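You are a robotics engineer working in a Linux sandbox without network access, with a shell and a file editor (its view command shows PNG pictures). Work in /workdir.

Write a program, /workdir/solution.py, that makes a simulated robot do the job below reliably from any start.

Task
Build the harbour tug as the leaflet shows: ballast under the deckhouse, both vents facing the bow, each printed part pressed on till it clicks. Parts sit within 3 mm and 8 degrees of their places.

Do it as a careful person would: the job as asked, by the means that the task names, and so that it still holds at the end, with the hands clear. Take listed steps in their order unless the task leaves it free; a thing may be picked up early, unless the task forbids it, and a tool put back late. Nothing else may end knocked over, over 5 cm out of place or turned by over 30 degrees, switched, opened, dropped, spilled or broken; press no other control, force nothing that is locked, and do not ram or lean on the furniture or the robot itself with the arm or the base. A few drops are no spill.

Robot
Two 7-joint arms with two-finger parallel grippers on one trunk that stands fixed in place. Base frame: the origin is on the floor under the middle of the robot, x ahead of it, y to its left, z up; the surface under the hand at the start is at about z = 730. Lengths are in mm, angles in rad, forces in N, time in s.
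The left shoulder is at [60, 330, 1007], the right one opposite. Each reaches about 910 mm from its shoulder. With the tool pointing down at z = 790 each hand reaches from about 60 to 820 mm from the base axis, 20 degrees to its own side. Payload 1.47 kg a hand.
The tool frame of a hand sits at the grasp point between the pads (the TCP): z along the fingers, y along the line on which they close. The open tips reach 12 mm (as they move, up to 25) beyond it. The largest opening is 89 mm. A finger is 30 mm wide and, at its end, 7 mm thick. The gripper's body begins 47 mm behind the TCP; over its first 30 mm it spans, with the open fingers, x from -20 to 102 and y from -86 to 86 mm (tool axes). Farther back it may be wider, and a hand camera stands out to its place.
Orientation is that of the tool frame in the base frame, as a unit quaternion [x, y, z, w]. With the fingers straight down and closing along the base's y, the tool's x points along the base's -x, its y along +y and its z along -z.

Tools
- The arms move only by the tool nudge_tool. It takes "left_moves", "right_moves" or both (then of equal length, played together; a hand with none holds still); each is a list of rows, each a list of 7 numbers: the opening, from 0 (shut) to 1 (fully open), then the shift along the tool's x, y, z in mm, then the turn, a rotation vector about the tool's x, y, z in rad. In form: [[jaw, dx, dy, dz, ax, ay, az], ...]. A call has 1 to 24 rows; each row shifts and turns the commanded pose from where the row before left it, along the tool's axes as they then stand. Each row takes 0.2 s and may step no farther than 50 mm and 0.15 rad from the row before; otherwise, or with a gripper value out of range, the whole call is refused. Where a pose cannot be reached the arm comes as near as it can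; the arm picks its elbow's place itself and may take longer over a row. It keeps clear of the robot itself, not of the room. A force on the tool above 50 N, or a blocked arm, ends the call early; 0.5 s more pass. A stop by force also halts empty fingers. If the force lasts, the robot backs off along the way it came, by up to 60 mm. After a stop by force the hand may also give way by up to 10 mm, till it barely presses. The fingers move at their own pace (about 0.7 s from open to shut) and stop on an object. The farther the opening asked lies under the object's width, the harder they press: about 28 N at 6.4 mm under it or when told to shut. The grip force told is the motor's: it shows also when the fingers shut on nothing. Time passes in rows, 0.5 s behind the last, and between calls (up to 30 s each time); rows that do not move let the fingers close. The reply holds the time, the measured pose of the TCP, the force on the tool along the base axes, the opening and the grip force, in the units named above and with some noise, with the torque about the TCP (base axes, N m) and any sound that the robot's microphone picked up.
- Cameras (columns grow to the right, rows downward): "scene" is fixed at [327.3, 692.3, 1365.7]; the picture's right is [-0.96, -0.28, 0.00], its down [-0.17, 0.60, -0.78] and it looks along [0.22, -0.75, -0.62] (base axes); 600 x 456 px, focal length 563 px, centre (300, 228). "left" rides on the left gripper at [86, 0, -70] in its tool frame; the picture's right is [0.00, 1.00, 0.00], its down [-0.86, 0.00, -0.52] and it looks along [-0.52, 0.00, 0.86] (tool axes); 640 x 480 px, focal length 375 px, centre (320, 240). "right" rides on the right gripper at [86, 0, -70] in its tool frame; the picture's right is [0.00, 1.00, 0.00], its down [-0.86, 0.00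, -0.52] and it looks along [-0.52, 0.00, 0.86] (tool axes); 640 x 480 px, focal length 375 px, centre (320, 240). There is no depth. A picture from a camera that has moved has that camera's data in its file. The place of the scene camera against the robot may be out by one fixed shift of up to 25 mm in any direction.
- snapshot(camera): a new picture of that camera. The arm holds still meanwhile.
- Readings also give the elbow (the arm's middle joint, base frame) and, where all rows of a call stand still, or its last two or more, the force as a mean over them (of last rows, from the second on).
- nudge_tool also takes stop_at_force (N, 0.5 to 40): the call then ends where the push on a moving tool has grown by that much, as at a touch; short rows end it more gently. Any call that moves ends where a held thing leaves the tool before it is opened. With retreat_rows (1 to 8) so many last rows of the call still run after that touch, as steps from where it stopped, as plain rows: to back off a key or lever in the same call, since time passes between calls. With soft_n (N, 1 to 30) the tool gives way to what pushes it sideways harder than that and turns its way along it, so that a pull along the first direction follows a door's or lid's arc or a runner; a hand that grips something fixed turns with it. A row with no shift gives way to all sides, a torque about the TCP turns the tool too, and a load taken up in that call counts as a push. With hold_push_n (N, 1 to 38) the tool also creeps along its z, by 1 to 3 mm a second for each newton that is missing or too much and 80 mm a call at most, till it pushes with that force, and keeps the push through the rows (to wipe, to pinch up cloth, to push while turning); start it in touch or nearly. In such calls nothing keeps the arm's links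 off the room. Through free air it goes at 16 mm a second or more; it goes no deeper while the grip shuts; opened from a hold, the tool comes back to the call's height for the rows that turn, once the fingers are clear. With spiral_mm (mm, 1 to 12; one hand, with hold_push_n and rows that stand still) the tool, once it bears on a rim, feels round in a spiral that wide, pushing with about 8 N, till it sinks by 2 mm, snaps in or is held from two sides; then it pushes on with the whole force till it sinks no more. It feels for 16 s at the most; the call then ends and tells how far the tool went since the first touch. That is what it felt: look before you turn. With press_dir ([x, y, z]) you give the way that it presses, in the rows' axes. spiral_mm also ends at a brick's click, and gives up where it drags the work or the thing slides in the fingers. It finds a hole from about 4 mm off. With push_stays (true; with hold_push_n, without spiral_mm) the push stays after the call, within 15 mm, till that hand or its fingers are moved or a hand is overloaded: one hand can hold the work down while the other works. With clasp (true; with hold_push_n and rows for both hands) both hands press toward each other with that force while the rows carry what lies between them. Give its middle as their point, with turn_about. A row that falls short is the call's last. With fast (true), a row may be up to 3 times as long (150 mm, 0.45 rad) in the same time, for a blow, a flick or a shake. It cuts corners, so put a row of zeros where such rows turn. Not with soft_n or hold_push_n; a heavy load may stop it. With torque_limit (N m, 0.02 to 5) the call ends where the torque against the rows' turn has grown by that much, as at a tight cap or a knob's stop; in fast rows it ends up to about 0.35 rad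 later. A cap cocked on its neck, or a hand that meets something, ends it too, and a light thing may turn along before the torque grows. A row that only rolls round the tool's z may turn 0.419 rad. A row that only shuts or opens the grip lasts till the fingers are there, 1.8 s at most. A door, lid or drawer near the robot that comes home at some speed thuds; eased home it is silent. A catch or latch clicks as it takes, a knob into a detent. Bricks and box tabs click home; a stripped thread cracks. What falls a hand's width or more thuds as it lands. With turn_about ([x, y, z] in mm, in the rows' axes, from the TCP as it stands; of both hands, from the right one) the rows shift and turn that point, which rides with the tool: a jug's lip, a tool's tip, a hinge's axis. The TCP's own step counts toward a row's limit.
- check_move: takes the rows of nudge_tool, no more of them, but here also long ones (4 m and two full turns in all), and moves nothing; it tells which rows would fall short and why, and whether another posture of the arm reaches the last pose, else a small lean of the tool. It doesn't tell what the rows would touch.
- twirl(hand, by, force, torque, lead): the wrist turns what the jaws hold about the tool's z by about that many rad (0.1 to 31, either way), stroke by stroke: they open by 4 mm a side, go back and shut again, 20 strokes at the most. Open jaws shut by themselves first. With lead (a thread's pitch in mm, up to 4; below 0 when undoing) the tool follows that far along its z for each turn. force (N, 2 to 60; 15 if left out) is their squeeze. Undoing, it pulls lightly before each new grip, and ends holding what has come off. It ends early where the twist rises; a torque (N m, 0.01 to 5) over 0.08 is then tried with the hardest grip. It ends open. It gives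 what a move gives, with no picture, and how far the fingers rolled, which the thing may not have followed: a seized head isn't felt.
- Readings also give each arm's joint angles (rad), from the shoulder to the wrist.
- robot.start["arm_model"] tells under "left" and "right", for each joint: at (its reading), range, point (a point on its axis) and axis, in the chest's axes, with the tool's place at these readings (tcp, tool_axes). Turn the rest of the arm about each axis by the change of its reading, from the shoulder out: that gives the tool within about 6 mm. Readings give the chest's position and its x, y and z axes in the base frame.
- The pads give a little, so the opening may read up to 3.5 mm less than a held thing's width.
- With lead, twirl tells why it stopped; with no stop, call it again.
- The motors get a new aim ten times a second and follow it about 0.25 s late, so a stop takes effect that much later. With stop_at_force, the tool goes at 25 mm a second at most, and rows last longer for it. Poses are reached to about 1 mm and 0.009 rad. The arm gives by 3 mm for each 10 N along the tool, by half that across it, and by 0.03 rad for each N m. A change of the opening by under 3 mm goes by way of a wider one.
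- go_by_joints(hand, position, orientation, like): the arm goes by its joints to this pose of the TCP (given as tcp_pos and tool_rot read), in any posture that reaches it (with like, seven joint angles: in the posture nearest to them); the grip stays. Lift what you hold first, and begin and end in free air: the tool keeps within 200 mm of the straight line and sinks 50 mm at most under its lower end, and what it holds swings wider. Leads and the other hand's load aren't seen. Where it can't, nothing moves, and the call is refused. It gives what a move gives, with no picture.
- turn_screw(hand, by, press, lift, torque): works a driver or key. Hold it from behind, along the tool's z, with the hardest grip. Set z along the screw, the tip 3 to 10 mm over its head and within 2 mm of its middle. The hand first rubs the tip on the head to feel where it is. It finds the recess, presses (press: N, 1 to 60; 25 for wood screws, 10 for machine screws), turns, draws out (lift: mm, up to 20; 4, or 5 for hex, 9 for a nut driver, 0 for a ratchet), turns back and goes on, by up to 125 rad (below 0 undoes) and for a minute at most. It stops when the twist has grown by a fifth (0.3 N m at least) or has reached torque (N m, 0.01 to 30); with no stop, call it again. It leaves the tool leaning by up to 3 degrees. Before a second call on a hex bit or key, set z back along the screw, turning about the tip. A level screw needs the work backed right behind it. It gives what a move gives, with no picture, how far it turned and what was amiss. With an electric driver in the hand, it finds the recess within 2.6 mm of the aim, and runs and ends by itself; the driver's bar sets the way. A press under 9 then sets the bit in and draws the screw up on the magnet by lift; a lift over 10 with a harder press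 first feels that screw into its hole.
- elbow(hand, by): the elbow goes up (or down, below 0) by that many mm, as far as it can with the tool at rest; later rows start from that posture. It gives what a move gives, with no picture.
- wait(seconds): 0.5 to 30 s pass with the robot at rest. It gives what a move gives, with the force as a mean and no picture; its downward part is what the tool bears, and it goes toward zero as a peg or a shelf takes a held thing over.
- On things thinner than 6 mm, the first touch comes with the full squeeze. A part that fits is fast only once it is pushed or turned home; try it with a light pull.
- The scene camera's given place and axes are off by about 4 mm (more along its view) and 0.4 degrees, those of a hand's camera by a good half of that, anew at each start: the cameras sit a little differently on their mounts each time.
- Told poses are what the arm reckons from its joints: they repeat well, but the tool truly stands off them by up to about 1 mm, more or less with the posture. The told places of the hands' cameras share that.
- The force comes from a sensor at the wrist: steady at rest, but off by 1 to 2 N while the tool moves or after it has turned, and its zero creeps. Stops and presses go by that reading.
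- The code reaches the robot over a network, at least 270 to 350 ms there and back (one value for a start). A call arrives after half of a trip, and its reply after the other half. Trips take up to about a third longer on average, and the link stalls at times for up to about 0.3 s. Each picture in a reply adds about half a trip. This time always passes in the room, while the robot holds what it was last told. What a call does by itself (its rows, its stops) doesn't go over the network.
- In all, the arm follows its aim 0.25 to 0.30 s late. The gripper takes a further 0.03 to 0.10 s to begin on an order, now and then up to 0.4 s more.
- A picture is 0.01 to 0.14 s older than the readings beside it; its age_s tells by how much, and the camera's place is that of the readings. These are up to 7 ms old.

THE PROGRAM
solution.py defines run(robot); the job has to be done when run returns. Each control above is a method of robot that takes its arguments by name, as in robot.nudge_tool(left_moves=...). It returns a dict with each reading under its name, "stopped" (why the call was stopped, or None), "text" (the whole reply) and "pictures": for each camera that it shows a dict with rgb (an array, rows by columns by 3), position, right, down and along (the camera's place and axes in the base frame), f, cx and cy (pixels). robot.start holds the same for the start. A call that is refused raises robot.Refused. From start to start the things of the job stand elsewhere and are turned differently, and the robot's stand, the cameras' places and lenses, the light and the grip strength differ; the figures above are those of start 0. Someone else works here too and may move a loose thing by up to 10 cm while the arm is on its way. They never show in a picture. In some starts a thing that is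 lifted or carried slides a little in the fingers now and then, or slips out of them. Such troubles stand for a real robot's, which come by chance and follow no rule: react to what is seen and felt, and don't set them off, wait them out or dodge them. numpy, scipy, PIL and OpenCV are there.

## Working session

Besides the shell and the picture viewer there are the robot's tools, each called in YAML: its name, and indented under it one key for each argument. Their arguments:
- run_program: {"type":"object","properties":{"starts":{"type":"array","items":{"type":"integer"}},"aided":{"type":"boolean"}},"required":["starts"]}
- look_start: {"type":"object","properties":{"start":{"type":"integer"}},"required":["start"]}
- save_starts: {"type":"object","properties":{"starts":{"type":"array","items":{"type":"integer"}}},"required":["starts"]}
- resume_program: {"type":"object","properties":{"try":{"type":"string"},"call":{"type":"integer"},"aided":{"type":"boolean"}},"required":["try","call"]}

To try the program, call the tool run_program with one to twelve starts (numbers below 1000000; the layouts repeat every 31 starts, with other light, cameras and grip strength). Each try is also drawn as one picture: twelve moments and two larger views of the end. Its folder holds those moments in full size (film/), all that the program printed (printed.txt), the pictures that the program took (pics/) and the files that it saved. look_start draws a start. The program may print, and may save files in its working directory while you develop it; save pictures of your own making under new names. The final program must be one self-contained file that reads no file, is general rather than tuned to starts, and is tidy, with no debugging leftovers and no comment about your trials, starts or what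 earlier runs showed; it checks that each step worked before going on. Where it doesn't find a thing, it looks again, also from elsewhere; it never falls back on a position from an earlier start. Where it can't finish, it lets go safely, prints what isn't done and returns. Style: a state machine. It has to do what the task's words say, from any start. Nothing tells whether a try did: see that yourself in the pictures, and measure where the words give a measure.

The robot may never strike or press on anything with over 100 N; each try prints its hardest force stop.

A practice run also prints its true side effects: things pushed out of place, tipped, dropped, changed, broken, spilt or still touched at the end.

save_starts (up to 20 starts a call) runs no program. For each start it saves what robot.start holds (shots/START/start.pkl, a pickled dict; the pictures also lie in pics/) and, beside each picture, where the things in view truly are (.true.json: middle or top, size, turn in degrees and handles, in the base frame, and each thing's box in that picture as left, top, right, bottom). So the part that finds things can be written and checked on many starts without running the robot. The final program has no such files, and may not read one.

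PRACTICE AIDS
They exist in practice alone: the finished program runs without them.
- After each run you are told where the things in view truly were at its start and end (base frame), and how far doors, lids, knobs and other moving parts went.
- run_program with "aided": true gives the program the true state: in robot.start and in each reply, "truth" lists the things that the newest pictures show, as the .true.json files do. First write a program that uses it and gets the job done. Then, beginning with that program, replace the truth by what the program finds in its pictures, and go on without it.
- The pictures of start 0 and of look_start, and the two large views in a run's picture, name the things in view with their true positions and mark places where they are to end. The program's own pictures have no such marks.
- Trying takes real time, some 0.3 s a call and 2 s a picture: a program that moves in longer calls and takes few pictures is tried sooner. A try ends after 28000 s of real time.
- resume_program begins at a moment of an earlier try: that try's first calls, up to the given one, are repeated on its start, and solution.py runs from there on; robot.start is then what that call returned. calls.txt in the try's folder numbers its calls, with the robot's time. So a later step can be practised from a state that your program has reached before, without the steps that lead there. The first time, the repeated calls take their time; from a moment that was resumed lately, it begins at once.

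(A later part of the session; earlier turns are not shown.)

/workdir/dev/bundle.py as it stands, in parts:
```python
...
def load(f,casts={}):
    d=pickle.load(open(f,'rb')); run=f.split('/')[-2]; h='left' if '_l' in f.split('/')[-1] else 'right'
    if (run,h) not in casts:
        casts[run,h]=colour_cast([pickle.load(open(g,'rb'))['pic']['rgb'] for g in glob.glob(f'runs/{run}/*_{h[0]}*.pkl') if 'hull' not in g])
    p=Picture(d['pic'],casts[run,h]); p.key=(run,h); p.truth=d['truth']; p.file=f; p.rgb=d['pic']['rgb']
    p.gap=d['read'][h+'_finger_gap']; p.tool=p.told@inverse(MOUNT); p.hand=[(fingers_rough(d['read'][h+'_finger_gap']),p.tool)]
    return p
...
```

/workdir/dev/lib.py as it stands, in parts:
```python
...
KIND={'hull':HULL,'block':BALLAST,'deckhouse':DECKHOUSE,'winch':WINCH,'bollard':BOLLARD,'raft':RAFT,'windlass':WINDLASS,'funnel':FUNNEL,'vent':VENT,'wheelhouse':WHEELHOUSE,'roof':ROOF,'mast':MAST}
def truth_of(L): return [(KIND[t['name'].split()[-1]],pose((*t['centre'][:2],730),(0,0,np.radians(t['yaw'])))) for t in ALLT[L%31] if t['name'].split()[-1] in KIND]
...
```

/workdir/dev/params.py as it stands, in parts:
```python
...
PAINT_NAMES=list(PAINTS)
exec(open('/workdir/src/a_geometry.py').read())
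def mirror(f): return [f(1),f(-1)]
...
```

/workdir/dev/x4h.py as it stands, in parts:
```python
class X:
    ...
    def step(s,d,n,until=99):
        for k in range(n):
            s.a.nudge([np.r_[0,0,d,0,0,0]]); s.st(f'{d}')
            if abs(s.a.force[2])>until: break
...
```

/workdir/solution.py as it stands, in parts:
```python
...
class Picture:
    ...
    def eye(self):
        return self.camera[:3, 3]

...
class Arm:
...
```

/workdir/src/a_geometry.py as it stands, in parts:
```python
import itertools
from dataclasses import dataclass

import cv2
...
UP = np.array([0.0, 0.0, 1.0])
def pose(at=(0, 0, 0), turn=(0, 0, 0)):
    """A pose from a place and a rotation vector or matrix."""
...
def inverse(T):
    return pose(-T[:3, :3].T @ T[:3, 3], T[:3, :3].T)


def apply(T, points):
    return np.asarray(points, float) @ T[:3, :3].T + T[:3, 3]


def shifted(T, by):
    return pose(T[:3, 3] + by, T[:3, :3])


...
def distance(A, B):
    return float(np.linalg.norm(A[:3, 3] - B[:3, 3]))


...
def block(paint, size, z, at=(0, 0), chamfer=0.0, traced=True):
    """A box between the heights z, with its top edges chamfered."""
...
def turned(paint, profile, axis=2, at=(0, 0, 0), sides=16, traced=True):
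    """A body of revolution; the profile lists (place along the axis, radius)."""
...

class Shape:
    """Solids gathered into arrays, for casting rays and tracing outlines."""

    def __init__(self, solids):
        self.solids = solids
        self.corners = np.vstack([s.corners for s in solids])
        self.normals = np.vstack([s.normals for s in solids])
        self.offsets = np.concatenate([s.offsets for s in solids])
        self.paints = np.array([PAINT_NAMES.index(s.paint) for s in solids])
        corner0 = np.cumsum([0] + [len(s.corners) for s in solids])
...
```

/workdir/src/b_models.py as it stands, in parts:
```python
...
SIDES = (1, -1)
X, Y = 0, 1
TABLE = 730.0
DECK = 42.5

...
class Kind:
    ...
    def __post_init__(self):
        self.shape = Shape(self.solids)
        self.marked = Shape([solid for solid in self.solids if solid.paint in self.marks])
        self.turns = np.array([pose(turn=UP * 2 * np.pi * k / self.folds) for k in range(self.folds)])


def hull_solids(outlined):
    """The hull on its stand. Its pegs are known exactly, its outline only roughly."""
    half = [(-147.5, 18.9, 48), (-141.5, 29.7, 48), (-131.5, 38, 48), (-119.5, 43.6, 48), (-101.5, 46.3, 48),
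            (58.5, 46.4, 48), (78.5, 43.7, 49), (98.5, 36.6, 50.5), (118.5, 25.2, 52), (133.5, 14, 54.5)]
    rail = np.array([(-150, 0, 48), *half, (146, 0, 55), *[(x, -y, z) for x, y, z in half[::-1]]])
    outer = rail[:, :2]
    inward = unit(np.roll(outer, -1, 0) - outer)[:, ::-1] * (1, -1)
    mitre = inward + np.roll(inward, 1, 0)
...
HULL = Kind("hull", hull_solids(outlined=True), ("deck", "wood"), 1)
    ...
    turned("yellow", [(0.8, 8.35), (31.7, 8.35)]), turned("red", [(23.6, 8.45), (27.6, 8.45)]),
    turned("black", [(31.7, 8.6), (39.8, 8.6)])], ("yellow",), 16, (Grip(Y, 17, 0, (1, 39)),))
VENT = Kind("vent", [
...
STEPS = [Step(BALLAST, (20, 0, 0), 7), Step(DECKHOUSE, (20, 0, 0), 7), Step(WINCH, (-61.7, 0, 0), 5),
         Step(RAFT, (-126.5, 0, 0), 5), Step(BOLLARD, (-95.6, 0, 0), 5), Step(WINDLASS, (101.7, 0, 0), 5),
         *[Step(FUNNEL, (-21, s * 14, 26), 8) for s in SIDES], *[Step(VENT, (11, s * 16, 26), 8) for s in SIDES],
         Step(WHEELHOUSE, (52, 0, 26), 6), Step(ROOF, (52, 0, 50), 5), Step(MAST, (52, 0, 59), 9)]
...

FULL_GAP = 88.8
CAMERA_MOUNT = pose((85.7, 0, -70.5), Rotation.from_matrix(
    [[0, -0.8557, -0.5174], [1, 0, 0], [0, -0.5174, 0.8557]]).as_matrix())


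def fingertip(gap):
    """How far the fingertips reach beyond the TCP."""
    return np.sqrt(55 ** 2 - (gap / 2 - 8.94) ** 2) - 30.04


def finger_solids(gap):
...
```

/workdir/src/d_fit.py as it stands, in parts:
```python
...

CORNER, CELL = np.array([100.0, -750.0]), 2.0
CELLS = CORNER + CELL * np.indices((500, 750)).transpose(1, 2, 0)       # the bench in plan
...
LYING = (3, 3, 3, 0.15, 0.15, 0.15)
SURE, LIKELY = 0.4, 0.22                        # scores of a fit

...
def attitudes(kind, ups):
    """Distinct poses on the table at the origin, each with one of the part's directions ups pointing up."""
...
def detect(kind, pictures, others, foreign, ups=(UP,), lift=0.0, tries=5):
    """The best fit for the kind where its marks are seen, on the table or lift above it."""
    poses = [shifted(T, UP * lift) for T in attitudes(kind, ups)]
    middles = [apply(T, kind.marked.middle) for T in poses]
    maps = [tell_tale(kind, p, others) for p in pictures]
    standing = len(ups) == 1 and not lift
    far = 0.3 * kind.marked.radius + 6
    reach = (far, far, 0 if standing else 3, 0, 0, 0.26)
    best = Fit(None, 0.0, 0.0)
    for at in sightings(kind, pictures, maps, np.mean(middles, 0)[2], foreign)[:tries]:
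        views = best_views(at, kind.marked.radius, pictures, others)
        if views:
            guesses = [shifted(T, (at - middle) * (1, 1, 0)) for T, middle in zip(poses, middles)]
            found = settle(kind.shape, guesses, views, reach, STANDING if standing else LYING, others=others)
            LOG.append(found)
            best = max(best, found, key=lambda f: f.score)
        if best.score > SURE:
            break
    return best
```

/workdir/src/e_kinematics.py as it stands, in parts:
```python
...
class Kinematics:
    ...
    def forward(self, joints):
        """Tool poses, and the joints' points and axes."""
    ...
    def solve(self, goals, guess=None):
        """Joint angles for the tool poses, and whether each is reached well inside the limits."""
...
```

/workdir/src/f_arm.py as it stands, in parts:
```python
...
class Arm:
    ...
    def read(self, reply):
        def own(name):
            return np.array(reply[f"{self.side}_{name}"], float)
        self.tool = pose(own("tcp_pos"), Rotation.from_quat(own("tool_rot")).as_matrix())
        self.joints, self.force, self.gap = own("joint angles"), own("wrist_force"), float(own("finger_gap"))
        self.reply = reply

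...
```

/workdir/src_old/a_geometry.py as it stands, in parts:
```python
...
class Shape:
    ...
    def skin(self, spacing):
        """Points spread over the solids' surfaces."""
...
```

```bash
cd /workdir; for r in 007_start0 008_start6 008_start11 009_start8 015_start8; do echo "## $r"; grep -E "=====|HEARD|SKIP|carry" runs/$r/printed.txt | cut -c1-110 | tr '\n' ' ' | sed 's/=====/\n/g; s/  */ /g'; echo; done; tail -3 runs/009_start8/calls.txt; grep -A14 "===== funnel" runs/015_start8/printed.txt | head -24 | cut -c1-150
```

```text
## 007_start0

## 008_start6

## 008_start11

## 009_start8

 block left 
 deckhouse right 
 winch left 
 raft left 
 bollard left 
 windlass left 
 funnel right 
 funnel right 
 vent left 
 vent right 
 wheelhouse right 
 roof right 
 mast left 
## 015_start8

 block left 
 deckhouse right HEARD ['snap'] 95.3 [-0.9 -2.3 4.2] [0.1, 0.27, -0.03] 
 winch left HEARD ['snap'] 133.6 [-3. -0.7 1.9] [0.01, 0.1, -0.03] 
 raft left HEARD ['snap'] 166.2 [-1.4 1.7 3. ] [-0.24, -0.05, 0.0] 
 bollard left HEARD ['snap'] 199.9 [0.3 0.6 1.2] [0.03, 0.14, -0.01] 
 windlass left HEARD ['snap'] 229.9 [-0.8 0.4 2.6] [0.05, 0.0, 0.0] 
 funnel right HEARD ['snap, pop'] 266.6 [-0.3 0.1 2.5] [0.08, 0.03, 0.01] 
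 funnel right HEARD ['snap'] 300.9 [-0.4 -0.6 2.8] [0.02, -0.05, -0.01] 
 vent left HEARD ['snap'] 337.5 [ 0.7 -0.1 0.9] [0.06, 0.04, 0.02] 
 vent right carry stopped stopped in row 9 (right hand): the held thing left the tool; the commanded pose is now the measu 
362 530.1 s nudge_tool
363 530.4 s snapshot
364 532.6 s nudge_tool
===== funnel right
hover [ 0.05  0.07 -0.68  0.03  0.02 -0.1 ] 0.87
near [-0.22  0.29 -0.59  0.03  0.05  1.4 ] 0.88
open [ 0.1   0.11 -0.2  -0.02  0.07  0.94] 0.81 None
gap 16.8 22.1
hold-plan [ 0.7   0.56 -0.02 -0.02 -0.04  1.6 ]
inhand [ 0.05 -0.77 -0.4  -0.54 -0.19  0.04] 0.84 16.8
hull [ 0.25  0.18 -0.47 -0.05  0.27 -0.02] 0.72 605.0 729.6
 align [-0.08 -0.74 10.88 -0.47 -0.17  0.74]
 touch [ 0.42 -0.02  3.58  0.51  0.   -0.1 ] [ 0.  -0.4  0. ] None 16.8
 press [0.31 0.07 2.28] [-0.2 -0.3  0. ] [0.02, -0.03, 0.0]
 press [ 0.32 -0.03  2.38] [-0.3 -0.3  0. ] [0.01, -0.02, 0.0]
 press [0.29 0.26 0.88] [-0.1 -0.2  0. ] [0.0, -0.02, 0.0]
 press [ 0.42 -0.03  0.38] [-0.4 -0.5  1.8] [-0.01, -0.01, 0.0]
    HEARD ['snap, pop'] 266.6 [-0.3  0.1  2.5] [0.08, 0.03, 0.01]
--
===== funnel right
hover [ 0.48 -0.05 -0.72 -0.04 -0.01  2.69] 0.91
near [-0.01 -0.37 -0.53 -0.04 -0.01  4.7 ] 0.89
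open [ 0.03  0.05  0.28 -0.06  0.01  3.16] 0.85 None
gap 16.8 22.4
hold-plan [ 0.14  0.15  0.79 -0.24 -0.6   3.79]
inhand [-0.09 -0.29 -0.03  0.58  0.48  0.02] 0.8 16.8
hull [ 0.04 -0.06 -0.13 -0.27  0.07 -0.02] 0.72 671.0 729.5
```

```bash
cd /workdir; python - <<'E'
import re
p='src/a_geometry.py'; s=open(p).read()
s=s.replace('''import itertools
from dataclasses import dataclass
''','''import collections
import enum
import functools
import itertools
import re
from dataclasses import dataclass
''')
s=s.replace('''class Shape:
''','''def skin(solids, spacing):
    """Points spread over the solids' surfaces."""
    points = []
    for solid in solids:
        spans = [np.linspace(low, high, int((high - low) / spacing) + 2)
                 for low, high in zip(solid.corners.min(0), solid.corners.max(0))]
        grid = np.stack(np.meshgrid(*spans), -1).reshape(-1, 3)
        height = (grid @ solid.normals.T - solid.offsets).max(1)
        points += [solid.corners, grid[(height < 0.01) & (height > -spacing / 3)]]
    return np.vstack(points)


class Shape:
''')
open(p,'w').write(s)
p='src/b_models.py'; s=open(p).read()
s=s.replace('''for k in range(self.folds)])
''','''for k in range(self.folds)])

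    def nearest(self, T, like):
        """Of the poses that look the same as T, the one nearest to like."""
        M = like[:3, :3].T @ T[:3, :3]
        spin = np.arctan2(M[1, 0] - M[0, 1], M[0, 0] + M[1, 1])
        if self.folds < ROUND:
            spin = np.round(spin * self.folds / (2 * np.pi)) * 2 * np.pi / self.folds
        return T @ pose(turn=-UP * spin)
''')
s=s.replace('''X, Y = 0, 1
''','''X, Y = 0, 1
ROUND = 16
''').replace('("yellow",), 16,','("yellow",), ROUND,')
s=s.replace('''FULL_GAP = 88.8
''','''FULL_GAP = 88.8
PALM = [block("hand", (40, 104), (-77, -47)), block("hand", (70, 104), (-153, -77)),
        block("hand", (36, 40), (-100, -62), (90, 0)), block("hand", (70, 20), (-135, -85), (55, 0)),
        block("hand", (27, 38), (-122, -80), (-43, 0))]
WRIST = [turned("hand", [(-330, 62), (-153, 62)], sides=12)]
''')
s=s.rstrip()+'''


@functools.cache
def gripper_points(width, slack):
    """Points on the fingertips, and on the rest of the hand, as it opens by slack from that width."""
    solids = finger_solids(width) + finger_solids(min(width + slack, FULL_GAP))
    return (skin([s for s in solids if s.traced], 6),
            np.vstack([skin([s for s in solids if not s.traced] + PALM, 12), skin(WRIST, 25)]))


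'''
open(p,'w').write(s)
E
cat > src/g_planning.py <<'E'
# ----------------------------------------------------------------------------
# Planning: what is in the way, how to hold a part, where to take it, by which route
# ----------------------------------------------------------------------------

PICK_SLACK, RELEASE_SLACK = 10, 6       # how much wider than the part the fingers open
RELAY_COST = 4.0


class Terrain:
    """The height of all that stands on the bench, in plan, in cells of 1 mm."""

    FOREIGN_HEIGHT = 75

    def __init__(self, things, foreign):
        self.foreign = foreign.repeat(CELL, 0).repeat(CELL, 1)
        self.heights = np.full(self.foreign.shape, TABLE, np.float32)
        bodies = [apply(T, solid.corners) for shape, T in things for solid in shape.solids]
        for corners in sorted(bodies, key=lambda corners: corners[:, 2].max()):
            outline = cv2.convexHull(np.int32(8 * (corners[:, :2] - CORNER)[:, ::-1]))
            cv2.fillConvexPoly(self.heights, outline, corners[:, 2].max(), shift=3)
        self.grown = {}

    def lift(self, poses, points, berth, wary=False):
        """How far each pose must rise till the points clear all that lies within berth of them in plan."""
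        if (berth, wary) not in self.grown:
            heights = np.maximum(self.heights, np.float32(self.foreign * wary * (TABLE + self.FOREIGN_HEIGHT)))
            disc = cv2.getStructuringElement(cv2.MORPH_ELLIPSE, (2 * berth + 1,) * 2)
            self.grown[berth, wary] = cv2.dilate(heights, disc)
        points = np.float32(np.c_[points, np.ones(len(points))].T)
        lifts = [np.zeros(0)]
        for first in range(0, len(poses), 200):
            some = np.float32(shifted(np.eye(4), [*-CORNER, 0]) @ poses[first:first + 200])
            x, y, z = (some[:, axis] @ points for axis in range(3))
            ground = cv2.remap(self.grown[berth, wary], y, x, cv2.INTER_NEAREST, borderMode=cv2.BORDER_REPLICATE)
            lifts.append((ground - z).max(1))
        return np.concatenate(lifts)

    def free_spots(self, radius, near, count=6):
        """Open places in front of the robot for a thing of that radius, the handiest first."""
        room = cv2.distanceTransform(np.uint8((self.heights <= TABLE) & ~self.foreign), cv2.DIST_L2, 5)
        spots = np.array(list(itertools.product(range(340, 680, 10), range(-360, 370, 10))))
        room = room[tuple(np.int32(spots - CORNER).T)] - radius
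        merit = (np.minimum(room, 70) - 0.12 * np.abs(spots[:, 1]) - 0.1 * np.abs(spots[:, 0] - 450)
                 - 0.05 * np.linalg.norm(spots - near[:2], axis=1))
        chosen = []
        for spot in spots[room > 15][np.argsort(-merit[room > 15])]:
            if len(chosen) < count and all(np.linalg.norm(spot - other) > 90 for other in chosen):
                chosen.append(spot)
        return [np.r_[spot, 0.0] for spot in chosen]


@functools.cache
def grasps_on(kind):
    """The sound ways to hold a kind: tool poses in its frame, widths, and how poor each hold is."""
    grasps = []
    for grip, lean, flip in itertools.product(kind.grips, np.arange(30) * np.pi / 15, SIDES[:1 + kind.folds % 2]):
        shut, level = np.eye(3)[grip.axis], np.eye(3)[1 - grip.axis]
        inward = -np.cos(lean) * UP - np.sin(lean) * level
        face = pose(grip.middle * shut + np.mean(grip.heights) * UP,
                    np.c_[np.cross(flip * shut, inward), flip * shut, inward])
        spots = itertools.product(np.linspace(-grip.across, grip.across, 41), np.linspace(*grip.heights, 21))
        spots = apply(inverse(face), np.array(list(spots)) @ [level, UP])[:, ::2]
        fingers = Shape(finger_solids(grip.width)).corners
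        for aside in np.linspace(-1, 1, 5) * (0.5 * grip.across + 6):
            strip = spots[np.abs(spots[:, 0] - aside) < 13]
            first, last = strip[:, 1].min(), strip[:, 1].max()
            for depth in np.linspace(first + 4, min(last + 1, first + 28), 7):
                tool = face @ pose((aside, 0, depth - fingertip(grip.width)))
                held = strip[strip[:, 1] < depth - 0.5]
                if (apply(tool, fingers)[:, 2].min() > grip.floor + 1
                        and apply(inverse(tool), kind.shape.corners)[:, 2].min() > -42):
                    extent = np.sqrt(12) * held.std(0) + 0.1
                    cost = 5 / extent[1] + 8 / np.hypot(*extent) + np.sum(held.mean(0) ** 2) / 400 + abs(aside) / 60
                    grasps.append((tool, grip.width, cost))
    return tuple(map(np.array, zip(*grasps)))


@dataclass
class Move:
    """One arm takes a part with one grasp, to its place on the tug or to a place on the bench."""
    arm: Arm
    grasp: np.ndarray       # the tool in the part's frame
    width: float
    to: np.ndarray          # the part's pose in the hull's frame if it mounts, else in the base frame
    mounts: bool
    cost: float


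class Planner:
    def __init__(self, arms):
        self.arms = arms
        self.shunned = []       # tool poses at which something went wrong

    def tool_costs(self, terrain, tools, width, slack):
        """For each arm, how awkward each tool pose is; infinite where it is blocked or out of reach."""
        tips, hand = gripper_points(width, slack)
        live = np.flatnonzero((tools[:, 2, 2] < -0.45) & (np.abs(tools[:, 2, 1]) < 0.6))
        live = live[terrain.lift(tools[live], tips[::25], 1) < -1.5]
        live = live[terrain.lift(tools[live], hand, 5) < -3]
        tight = terrain.lift(tools[live], tips, 1)
        live, tight = live[tight < -1.5], tight[tight < -1.5]
        costs = np.full((len(self.arms), len(tools)), np.inf, np.float32)
        if not len(live):
            return costs
        tools = tools[live]
        roomy = terrain.lift(tools, np.vstack([tips[::2], hand[::3]]), 4, wary=True)
        cost = (2 * np.arccos(np.minimum(-tools[:, 2, 2], 1)) + 3 * np.abs(tools[:, 2, 1])
                + 0.3 * np.maximum(tight + 3, 0) + (roomy > -1) * (0.6 + roomy / 30))
        for failed in self.shunned:
            cost += 3 * ((np.linalg.norm(tools[:, :3, 3] - failed[:3, 3], axis=1) < 40)
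                         & (np.linalg.norm(tools[:, :3, :3] - failed[:3, :3], axis=(1, 2)) < 0.45))
        cells = np.round(tools[:, :3, 1:] * (10, 10, 0.04)).reshape(len(tools), -1)
        _, distinct, same = np.unique(cells, axis=0, return_index=True, return_inverse=True)
        raised = pose(UP * 50) @ tools[distinct]
        for index, arm in enumerate(self.arms):
            costs[index, live] = cost + arm.kinematics.strain(raised)[same.ravel()]
        return costs

    def grasp_costs(self, terrain, kind, places, slack):
        """The costs [place, arm, grasp] of holding the kind at the places, and its best turn for each."""
        grasps, widths, _ = grasps_on(kind)
        costs = np.zeros((len(self.arms), len(places), kind.folds, len(grasps)), np.float32)
        for width, (index, place) in itertools.product(set(widths), enumerate(places)):
            tools = place @ kind.turns[:, None] @ grasps[widths == width]
            found = self.tool_costs(terrain, tools.reshape(-1, 4, 4), width, slack)
            costs[:, index][..., widths == width] = found.reshape(len(self.arms), kind.folds, -1)
        return costs.min(2).swapaxes(0, 1), costs.argmin(2).swapaxes(0, 1)

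    def next_move(self, terrain, part, hull, step):
        """The first move of the cheapest way to the part's place: direct, or by way of the bench."""
        kind = part.kind
        grasps, widths, poor = grasps_on(kind)
        (pick,), (pick_turn,) = self.grasp_costs(terrain, kind, [part.pose], PICK_SLACK)
        (mount,), (mount_turn,) = self.grasp_costs(terrain, kind, [hull @ step.place], RELEASE_SLACK)
        places, turns, ways = [step.place], [mount_turn], mount[None]
        for ups in ([UP], AXES):
            if (pick + poor + ways).min() < 2 * RELAY_COST or np.isinf(pick.min() + mount.min()):
                break
            rests = self.rests(terrain, kind, part.pose, ups)
            put, put_turns = self.grasp_costs(terrain, kind, rests, PICK_SLACK)
            places, turns = [step.place, *rests], [mount_turn, *put_turns]
            ways = mount[None]
            for _ in range(3):
                onward = (put + poor + ways.min(0)).min((1, 2), keepdims=True)
                ways = np.concatenate([mount[None], put + RELAY_COST + onward])
            if np.isfinite((pick + ways).min()):
                break
        total = pick + poor + ways
        way, arm, grasp = np.unravel_index(total.argmin(), total.shape)
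        if np.isinf(total.min()):
            return None
        picked, placed = kind.turns[pick_turn[arm, grasp]], kind.turns[turns[way][arm, grasp]]
        return Move(self.arms[arm], picked @ grasps[grasp], widths[grasp],
                    places[way] @ placed @ inverse(picked), way == 0, total.min())

    @staticmethod
    def rests(terrain, kind, near, ups):
        """Poses in which the kind may be put down on the bench."""
        spots = terrain.free_spots(kind.shape.radius, near[:3, 3], 6 if len(ups) == 1 else 3)
        return [shifted(T, spot - apply(T, kind.shape.middle) * (1, 1, 0))
                for spot in spots for T in attitudes(kind, ups)]

    def best_of(self, terrain, tools, width, slack, extra=0.0, arm=None):
        """The cheapest arm and the index of its tool pose; None if there is none."""
        costs = self.tool_costs(terrain, np.asarray(tools), width, slack) + extra
        costs[[arm not in (None, other) for other in self.arms]] = np.inf
        side, index = np.unravel_index(costs.argmin(), costs.shape)
        return (self.arms[side], index) if np.isfinite(costs.min()) else None


def route(terrain, arm, goal, points, margin):
    """Tool poses from the arm's to over the goal that keep the points a margin above the terrain."""
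    start = arm.tool
    joints = arm.kinematics.solve([goal])[0][0]
    count = 3 + int(max(distance(start, goal) / 25, np.abs(joints - arm.joints).max() / 0.12))
    share = np.linspace(0, 1, count)[:, None]
    turning = arm.kinematics.forward(arm.joints + share * (joints - arm.joints))[0]
    turning[0], turning[-1] = start, goal
    routes = []
    for bulge in itertools.product((0, -50, -110, 50), (0, -90, 90)):
        path = turning.copy()
        path[:, :2, 3] = start[:2, 3] + share * (goal - start)[:2, 3] + 4 * share * (1 - share) * bulge
        path[:, 2, 3] = min(start[2, 3], goal[2, 3])
        needed = path[:, 2, 3] + np.maximum(terrain.lift(path, points, 14, wary=True) + margin, 0)
        needed[[0, -1]] = np.maximum(needed[[0, -1]], (start[2, 3], goal[2, 3]))
        gone = np.cumsum(np.linalg.norm(np.diff(path[:, :2, 3], axis=0, prepend=path[:1, :2, 3]), axis=1))
        path[:, 2, 3] = (needed - np.maximum(np.abs(gone - gone[:, None]) - 25, 0)).max(1)
        out_of_reach = np.isinf(arm.kinematics.strain(path[::2])).mean()
        routes.append((path[:, 2, 3].mean() + 0.1 * gone[-1] + 500 * out_of_reach, path))
    return min(routes, key=lambda entry: entry[0])[1]


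E
python - <<'E'
p='/workdir/src/e_kinematics.py'; s=open(p).read()
s=s.rstrip()+'''

    def strain(self, goals):
        """How hard each tool pose is on the arm; infinite where it is out of reach."""
        strains = np.full(len(goals), np.inf)
        near = np.linalg.norm(goals[:, :3, 3] - 200 * goals[:, :3, 2] - self.shoulder, axis=1) < 760
        if near.any():
            joints, reached = self.solve(goals[near])
            room = np.minimum(joints - self.LIMITS[:, 0], self.LIMITS[:, 1] - joints)
            strains[near] = np.where(reached, 2 * np.maximum(0.35 - room, 0).sum(1), np.inf)
        return strains


'''
open(p,'w').write(s)
p='/workdir/src/d_fit.py'; s=open(p).read()
s=s.replace("np.array([100.0, -750.0]), 2.0","np.array([100.0, -750.0]), 2")
s=s.replace('''SURE, LIKELY''','''AXES = np.vstack([np.eye(3)[::-1], -np.eye(3)])
SURE, LIKELY''',1)
s=s.replace("            LOG.append(found)\n","")
open(p,'w').write(s.rstrip()+'\n\n\n')
E
cat > dev/p1.py <<'E'
from lib import *
class R: start=pickle.load(open(sorted(glob.glob('/workdir/shots/*/start.pkl'))[0],'rb'))
arms=[Arm(R,h) for h in('left','right')]
@dataclass(eq=False)
class Part:
    kind: Kind
    pose: np.ndarray
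F=np.zeros((500,750),bool); F[:60]=True
t0=time.time()
for k in KIND.values():
    if k.grips: print(k.name,len(grasps_on(k)[0]),round(time.time()-t0,1),end='; ')
print([len(x) for x in gripper_points(20,10)])
for L in map(int,sys.argv[1:]):
    th=truth_of(L); H=[T for k,T in th if k is HULL][0]; parts=[Part(k,T) for k,T in th if k is not HULL]
    leaf=pose((865,-60,730)); done=[]; pl=Planner(arms); out=[]; t0=time.time()
    for st in STEPS:
        for n in range(4):
            best=None
            for p in parts:
                if p.kind is not st.kind: continue
                ter=Terrain([(HULL.shape,H),*[(s.kind.shape,H@s.place) for s in done],*[(q.kind.shape,q.pose) for q in parts if q is not p]],F)
                m=pl.next_move(ter,p,H,st)
                if m and (best is None or m.cost<best[0].cost): best=m,p
            if best is None: out.append(f'{st.kind.name}:NONE'); break
            m,p=best; T=p.pose@m.grasp
            out.append(f"{st.kind.name[:4]}{'' if m.mounts else '>'}{m.arm.side[0]}{m.width:.0f}/{np.degrees(np.arccos(-T[2,2].clip(-1,1))):.0f}°/{m.cost:.1f}")
            if m.mounts: parts.remove(p); break
            p.pose=m.to
        done.append(st)
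    print(L,round(time.time()-t0),' '.join(out),flush=True)
E
cd dev; export OMP_NUM_THREADS=1; timeout 550 python p1.py 0 5
```

```text
ballast 2100 0.3; Traceback (most recent call last):
  File "/workdir/dev/p1.py", line 11, in <module>
    if k.grips: print(k.name,len(grasps_on(k)[0]),round(time.time()-t0,1),end='; ')
                                 ~~~~~~~~~^^^
  File "/workdir/src/g_planning.py", line 66, in grasps_on
    first, last = strip[:, 1].min(), strip[:, 1].max()
                  ~~~~~~~~~~~~~~~^^
    return umr_minimum(a, axis, None, out, keepdims, initial, where)
ValueError: zero-size array to reduction operation minimum which has no identity
```

```bash
cd /workdir; sed -i 's/np.linspace(-1, 1, 5) \* (0.5 \* grip.across + 6)/np.linspace(-1, 1, 5) * (0.5 * spots[:, 0].max() + 6)/' src/g_planning.py; cd dev; export OMP_NUM_THREADS=1; timeout 550 python p1.py 0 5
```

```text
ballast 2100 0.4; deckhouse 2108 0.9; winch 2331 1.5; bollard 2100 2.1; raft 2100 2.7; windlass 2243 3.4; funnel 1050 3.7; vent 4200 4.8; wheelhouse 2100 5.3; roof 2100 5.7; mast 1050 5.9; [1320, 1430]
0 14 balll24/0°/1.1 deckl52/0°/0.5 wincl30/0°/0.7 raftl16/0°/1.0 bolll34/0°/1.4 windr20/0°/1.1 funnr17/0°/0.5 funnr17/0°/0.5 ventl13/0°/1.9 vent>l13/12°/8.6 ventl13/0°/2.3 wheer40/12°/1.4 roofr46/0°/1.1 mastl15/0°/1.1
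5 4 balll24/0°/1.1 deckl52/36°/3.7 wincl30/24°/3.3 raftl16/0°/1.0 bolll34/0°/1.4 windl20/0°/1.1 funnl17/0°/0.5 funnl17/0°/0.7 ventl13/0°/1.9 ventr13/24°/4.7 wheel40/0°/0.5 roofl46/0°/1.1 mastr15/12°/2.6
```

```bash
cd /workdir/dev; export OMP_NUM_THREADS=1; (timeout 550 python p1.py $(seq 1 15) > /tmp/pa.txt &  timeout 550 python p1.py $(seq 16 30) > /tmp/pb.txt; wait); tail -q -n +2 /tmp/pa.txt /tmp/pb.txt | sed 's/\/0°//g'
```

```text
1 5 balll24/1.1 deckl52/0.5 wincl30/0.7 raftl16/1.4 bolll34/1.4 windr20/12°/2.1 funnl17/0.5 funnr17/24°/2.2 ventl13/1.9 ventr13/12°/3.4 wheel40/0.5 roofr46/1.6 mastl15/1.1
2 5 balll24/24°/3.5 deckl52/0.5 wincl30/0.7 raftl16/1.0 bolll34/1.9 windr20/1.1 funnl17/0.5 funnr17/12°/1.4 ventr13/1.9 ventr13/2.3 wheer36/24°/3.8 roofr46/1.1 mastl15/1.1
3 15 ballr24/1.1 deckr52/0.5 wincl30/1.0 raftr16/12°/2.0 bolll34/1.4 windr20/1.2 funnr17/0.5 funnr17/0.5 ventr13/12°/3.8 vent>l13/7.5 ventr13/2.3 wheer40/1.0 roofr46/1.1 mastr15/12°/2.5
4 5 balll24/1.1 deckl52/0.5 wincl30/0.7 raftl16/1.0 bolll34/2.0 windl20/1.1 funnr17/0.5 funnl17/0.5 ventl13/1.9 ventr13/12°/4.4 wheer36/12°/3.3 roofl46/1.3 mastl15/1.1
5 4 balll24/1.1 deckl52/36°/3.7 wincl30/24°/3.3 raftl16/1.0 bolll34/1.4 windl20/1.1 funnl17/0.5 funnl17/0.7 ventl13/1.9 ventr13/24°/4.7 wheel40/0.5 roofl46/1.1 mastr15/12°/2.6
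6 5 balll24/1.1 deckl52/0.5 wincr30/0.7 raftr16/1.0 bolll34/1.5 windr20/1.1 funnl17/0.5 funnr17/12°/1.4 ventr13/1.9 ventr13/12°/3.4 wheer40/0.5 roofr46/1.4 mastl15/1.1
7 5 balll24/1.1 deckl52/0.7 wincl30/0.7 raftl16/1.4 bolll34/1.5 windl20/1.1 funnl17/0.5 funnl17/12°/1.4 ventr13/12°/3.2 ventr13/2.8 wheer40/0.6 roofr46/1.4 mastl15/1.4
8 4 balll24/1.1 deckr52/0.5 wincl30/0.8 raftl16/1.4 bolll34/2.3 windl20/1.1 funnl17/0.5 funnl17/0.5 ventr13/1.9 ventl13/2.3 wheel40/0.5 roofr46/1.3 mastl15/1.1
9 4 balll24/1.1 deckl52/0.5 wincl30/0.7 raftr16/1.0 bolll34/1.4 windr20/1.4 funnr17/12°/1.4 funnr17/24°/2.2 ventl13/1.9 ventr13/2.3 wheel40/0.5 roofr46/1.1 mastl15/1.1
10 4 balll24/1.1 deckl52/0.5 wincl30/0.7 raftl38/12°/2.7 bolll34/1.4 windr20/12°/2.1 funnl17/0.5 funnl17/0.5 ventl13/1.9 ventr13/2.3 wheel40/0.5 roofr46/1.1 mastr15/1.1
11 4 balll24/1.1 deckl52/0.5 wincl30/0.7 raftl16/1.0 bolll34/1.4 windr20/12°/2.1 funnr17/0.5 funnl17/0.5 ventl13/1.9 ventr13/2.3 wheer40/0.5 roofr42/36°/4.7 mastr15/1.1
12 6 balll24/1.2 deckl52/0.5 wincl30/0.7 raftl16/1.0 boll>l14/7.1 bolll34/1.4 windl20/1.1 funnl17/12°/1.4 funnr17/1.3 ventl13/1.9 ventr13/2.3 wheer40/0.5 roofl46/1.1 mastl15/1.1
13 4 balll50/1.3 deckl52/0.5 wincl30/0.7 raftl16/1.4 bolll34/1.4 windl20/1.5 funnl17/0.5 funnl17/24°/2.2 ventl13/12°/2.9 ventl13/12°/4.0 wheel40/0.5 roofl46/1.1 mastl15/1.1
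14 3 balll24/1.1 deckl52/0.5 wincl30/12°/1.8 raftl16/1.0 bolll34/12°/2.6 windl20/1.1 funnl17/12°/1.8 funnr17/12°/1.4 ventl13/1.9 ventr13/12°/3.4 wheel40/0.5 roofl46/1.1 mastl15/1.1
15 4 balll24/1.4 deckl52/0.5 wincl30/0.7 raftl16/1.0 bolll34/1.4 windr20/1.1 funnr17/0.5 funnl17/0.5 ventr13/2.0 ventl13/2.3 wheer40/0.5 roofr46/1.1 mastr15/1.1
16 5 balll24/1.3 deckl52/12°/1.4 wincl30/0.7 raftl38/12°/2.5 bolll34/1.4 windl20/24°/3.4 funnl17/0.5 funnr17/0.5 ventl13/1.9 ventl13/2.3 wheel40/0.5 roofr46/1.1 mastl15/1.1
17 5 balll24/12°/2.1 deckl52/0.5 wincl30/0.7 raftr16/12°/2.1 bolll34/1.4 windr20/1.1 funnr17/0.5 funnr17/0.5 ventr13/1.9 ventr13/2.3 wheer40/0.5 roofr46/1.1 mastr15/1.1
18 4 balll50/1.2 deckl24/24°/3.8 wincl30/12°/1.7 raftl16/1.0 bolll34/1.9 windr20/1.1 funnl17/0.5 funnr17/12°/1.4 ventl13/1.9 ventr13/2.3 wheel40/0.5 roofl46/1.1 mastr15/1.1
19 4 ballr24/1.1 deckl52/0.5 wincl30/0.7 raftl16/1.0 bolll34/1.4 windl20/12°/2.6 funnl17/0.5 funnl17/0.5 ventr13/2.5 ventl13/36°/5.1 wheel40/0.5 roofl46/1.1 mastr15/1.1
20 4 balll24/1.1 deckl52/0.5 wincr30/0.7 raftl38/24°/3.7 bollr34/1.4 windr20/1.1 funnr17/0.5 funnr17/0.5 ventl13/1.9 ventr13/2.3 wheer40/0.5 roofr46/1.1 mastr15/1.1
21 4 balll24/1.1 deckl52/0.5 wincl30/0.7 raftl16/1.0 bolll34/12°/2.6 windr20/1.2 funnl17/12°/1.9 funnl17/24°/2.2 ventl13/2.1 ventr13/12°/3.5 wheer40/12°/1.4 roofl46/1.1 mastl15/12°/2.0
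22 4 balll24/1.1 deckl52/0.5 wincl30/0.8 raftl16/1.0 bolll34/1.9 windr20/1.1 funnl17/0.5 funnr17/0.6 ventr13/1.9 ventl13/2.4 wheer40/0.5 roofr46/1.1 mastl15/1.1
23 5 balll24/1.1 deckl52/0.5 wincl30/0.7 raftr16/1.0 bolll34/1.5 windl20/1.1 funnl17/0.5 funnl17/0.5 ventl13/1.9 ventr13/2.3 wheel40/12°/1.4 roofl46/1.1 mastl15/1.1
24 5 balll50/12°/2.2 deckl52/0.5 wincl30/0.7 raftl16/1.0 bolll34/1.4 windr20/1.3 funnr17/0.5 funnr17/12°/1.8 ventr13/1.9 ventr13/2.3 wheer40/0.5 roofr46/1.1 mastr15/1.1
25 14 balll24/1.3 deckl52/0.5 wincl30/0.7 raftl16/1.0 bolll34/1.4 windl20/1.6 funnr17/0.5 funnl17/0.5 ventr13/12°/3.0 vent>r13/60°/13.2 ventr13/2.3 wheel40/0.5 roofl46/1.1 mastr15/1.1
26 4 balll24/1.1 deckl52/0.6 wincl30/0.7 raftl16/1.0 bolll34/1.4 windr20/1.1 funnl17/0.5 funnr17/0.5 ventl13/1.9 ventl13/2.3 wheer40/0.5 roofl46/1.1 mastr15/1.1
27 9 balll24/12°/2.1 deckl52/0.5 wincl30/0.7 raftl16/1.0 bolll34/1.4 windr20/1.1 funnl17/0.5 funnr17/0.5 ventr13/12°/3.0 ventr13/24°/6.1 wheer40/0.5 roofl46/1.1 mastl15/1.1
28 5 balll24/1.1 deckl52/0.5 wincl30/0.7 raftl16/1.0 bolll34/1.8 windl20/1.1 funnr17/0.5 funnl17/0.5 ventl13/1.9 ventl13/12°/3.4 wheer40/24°/2.3 roofr46/1.1 mastr15/1.1
29 9 balll24/1.1 deckl52/0.6 wincl30/12°/1.7 raftl38/24°/3.4 bolll34/12°/3.3 windr20/1.1 funnr17/0.5 funnl17/12°/1.4 ventl13/1.9 vent>l13/12°/8.6 ventr13/2.3 wheel40/0.5 roofr46/1.1 mastr15/1.1
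30 4 balll24/1.1 deckl52/0.5 wincl30/0.9 raftr38/24°/3.9 bolll34/12°/2.7 windr20/1.1 funnl17/0.5 funnr17/0.9 ventr13/1.9 ventl13/2.5 wheer40/12°/1.7 roofl46/1.1 mastr15/1.1
```

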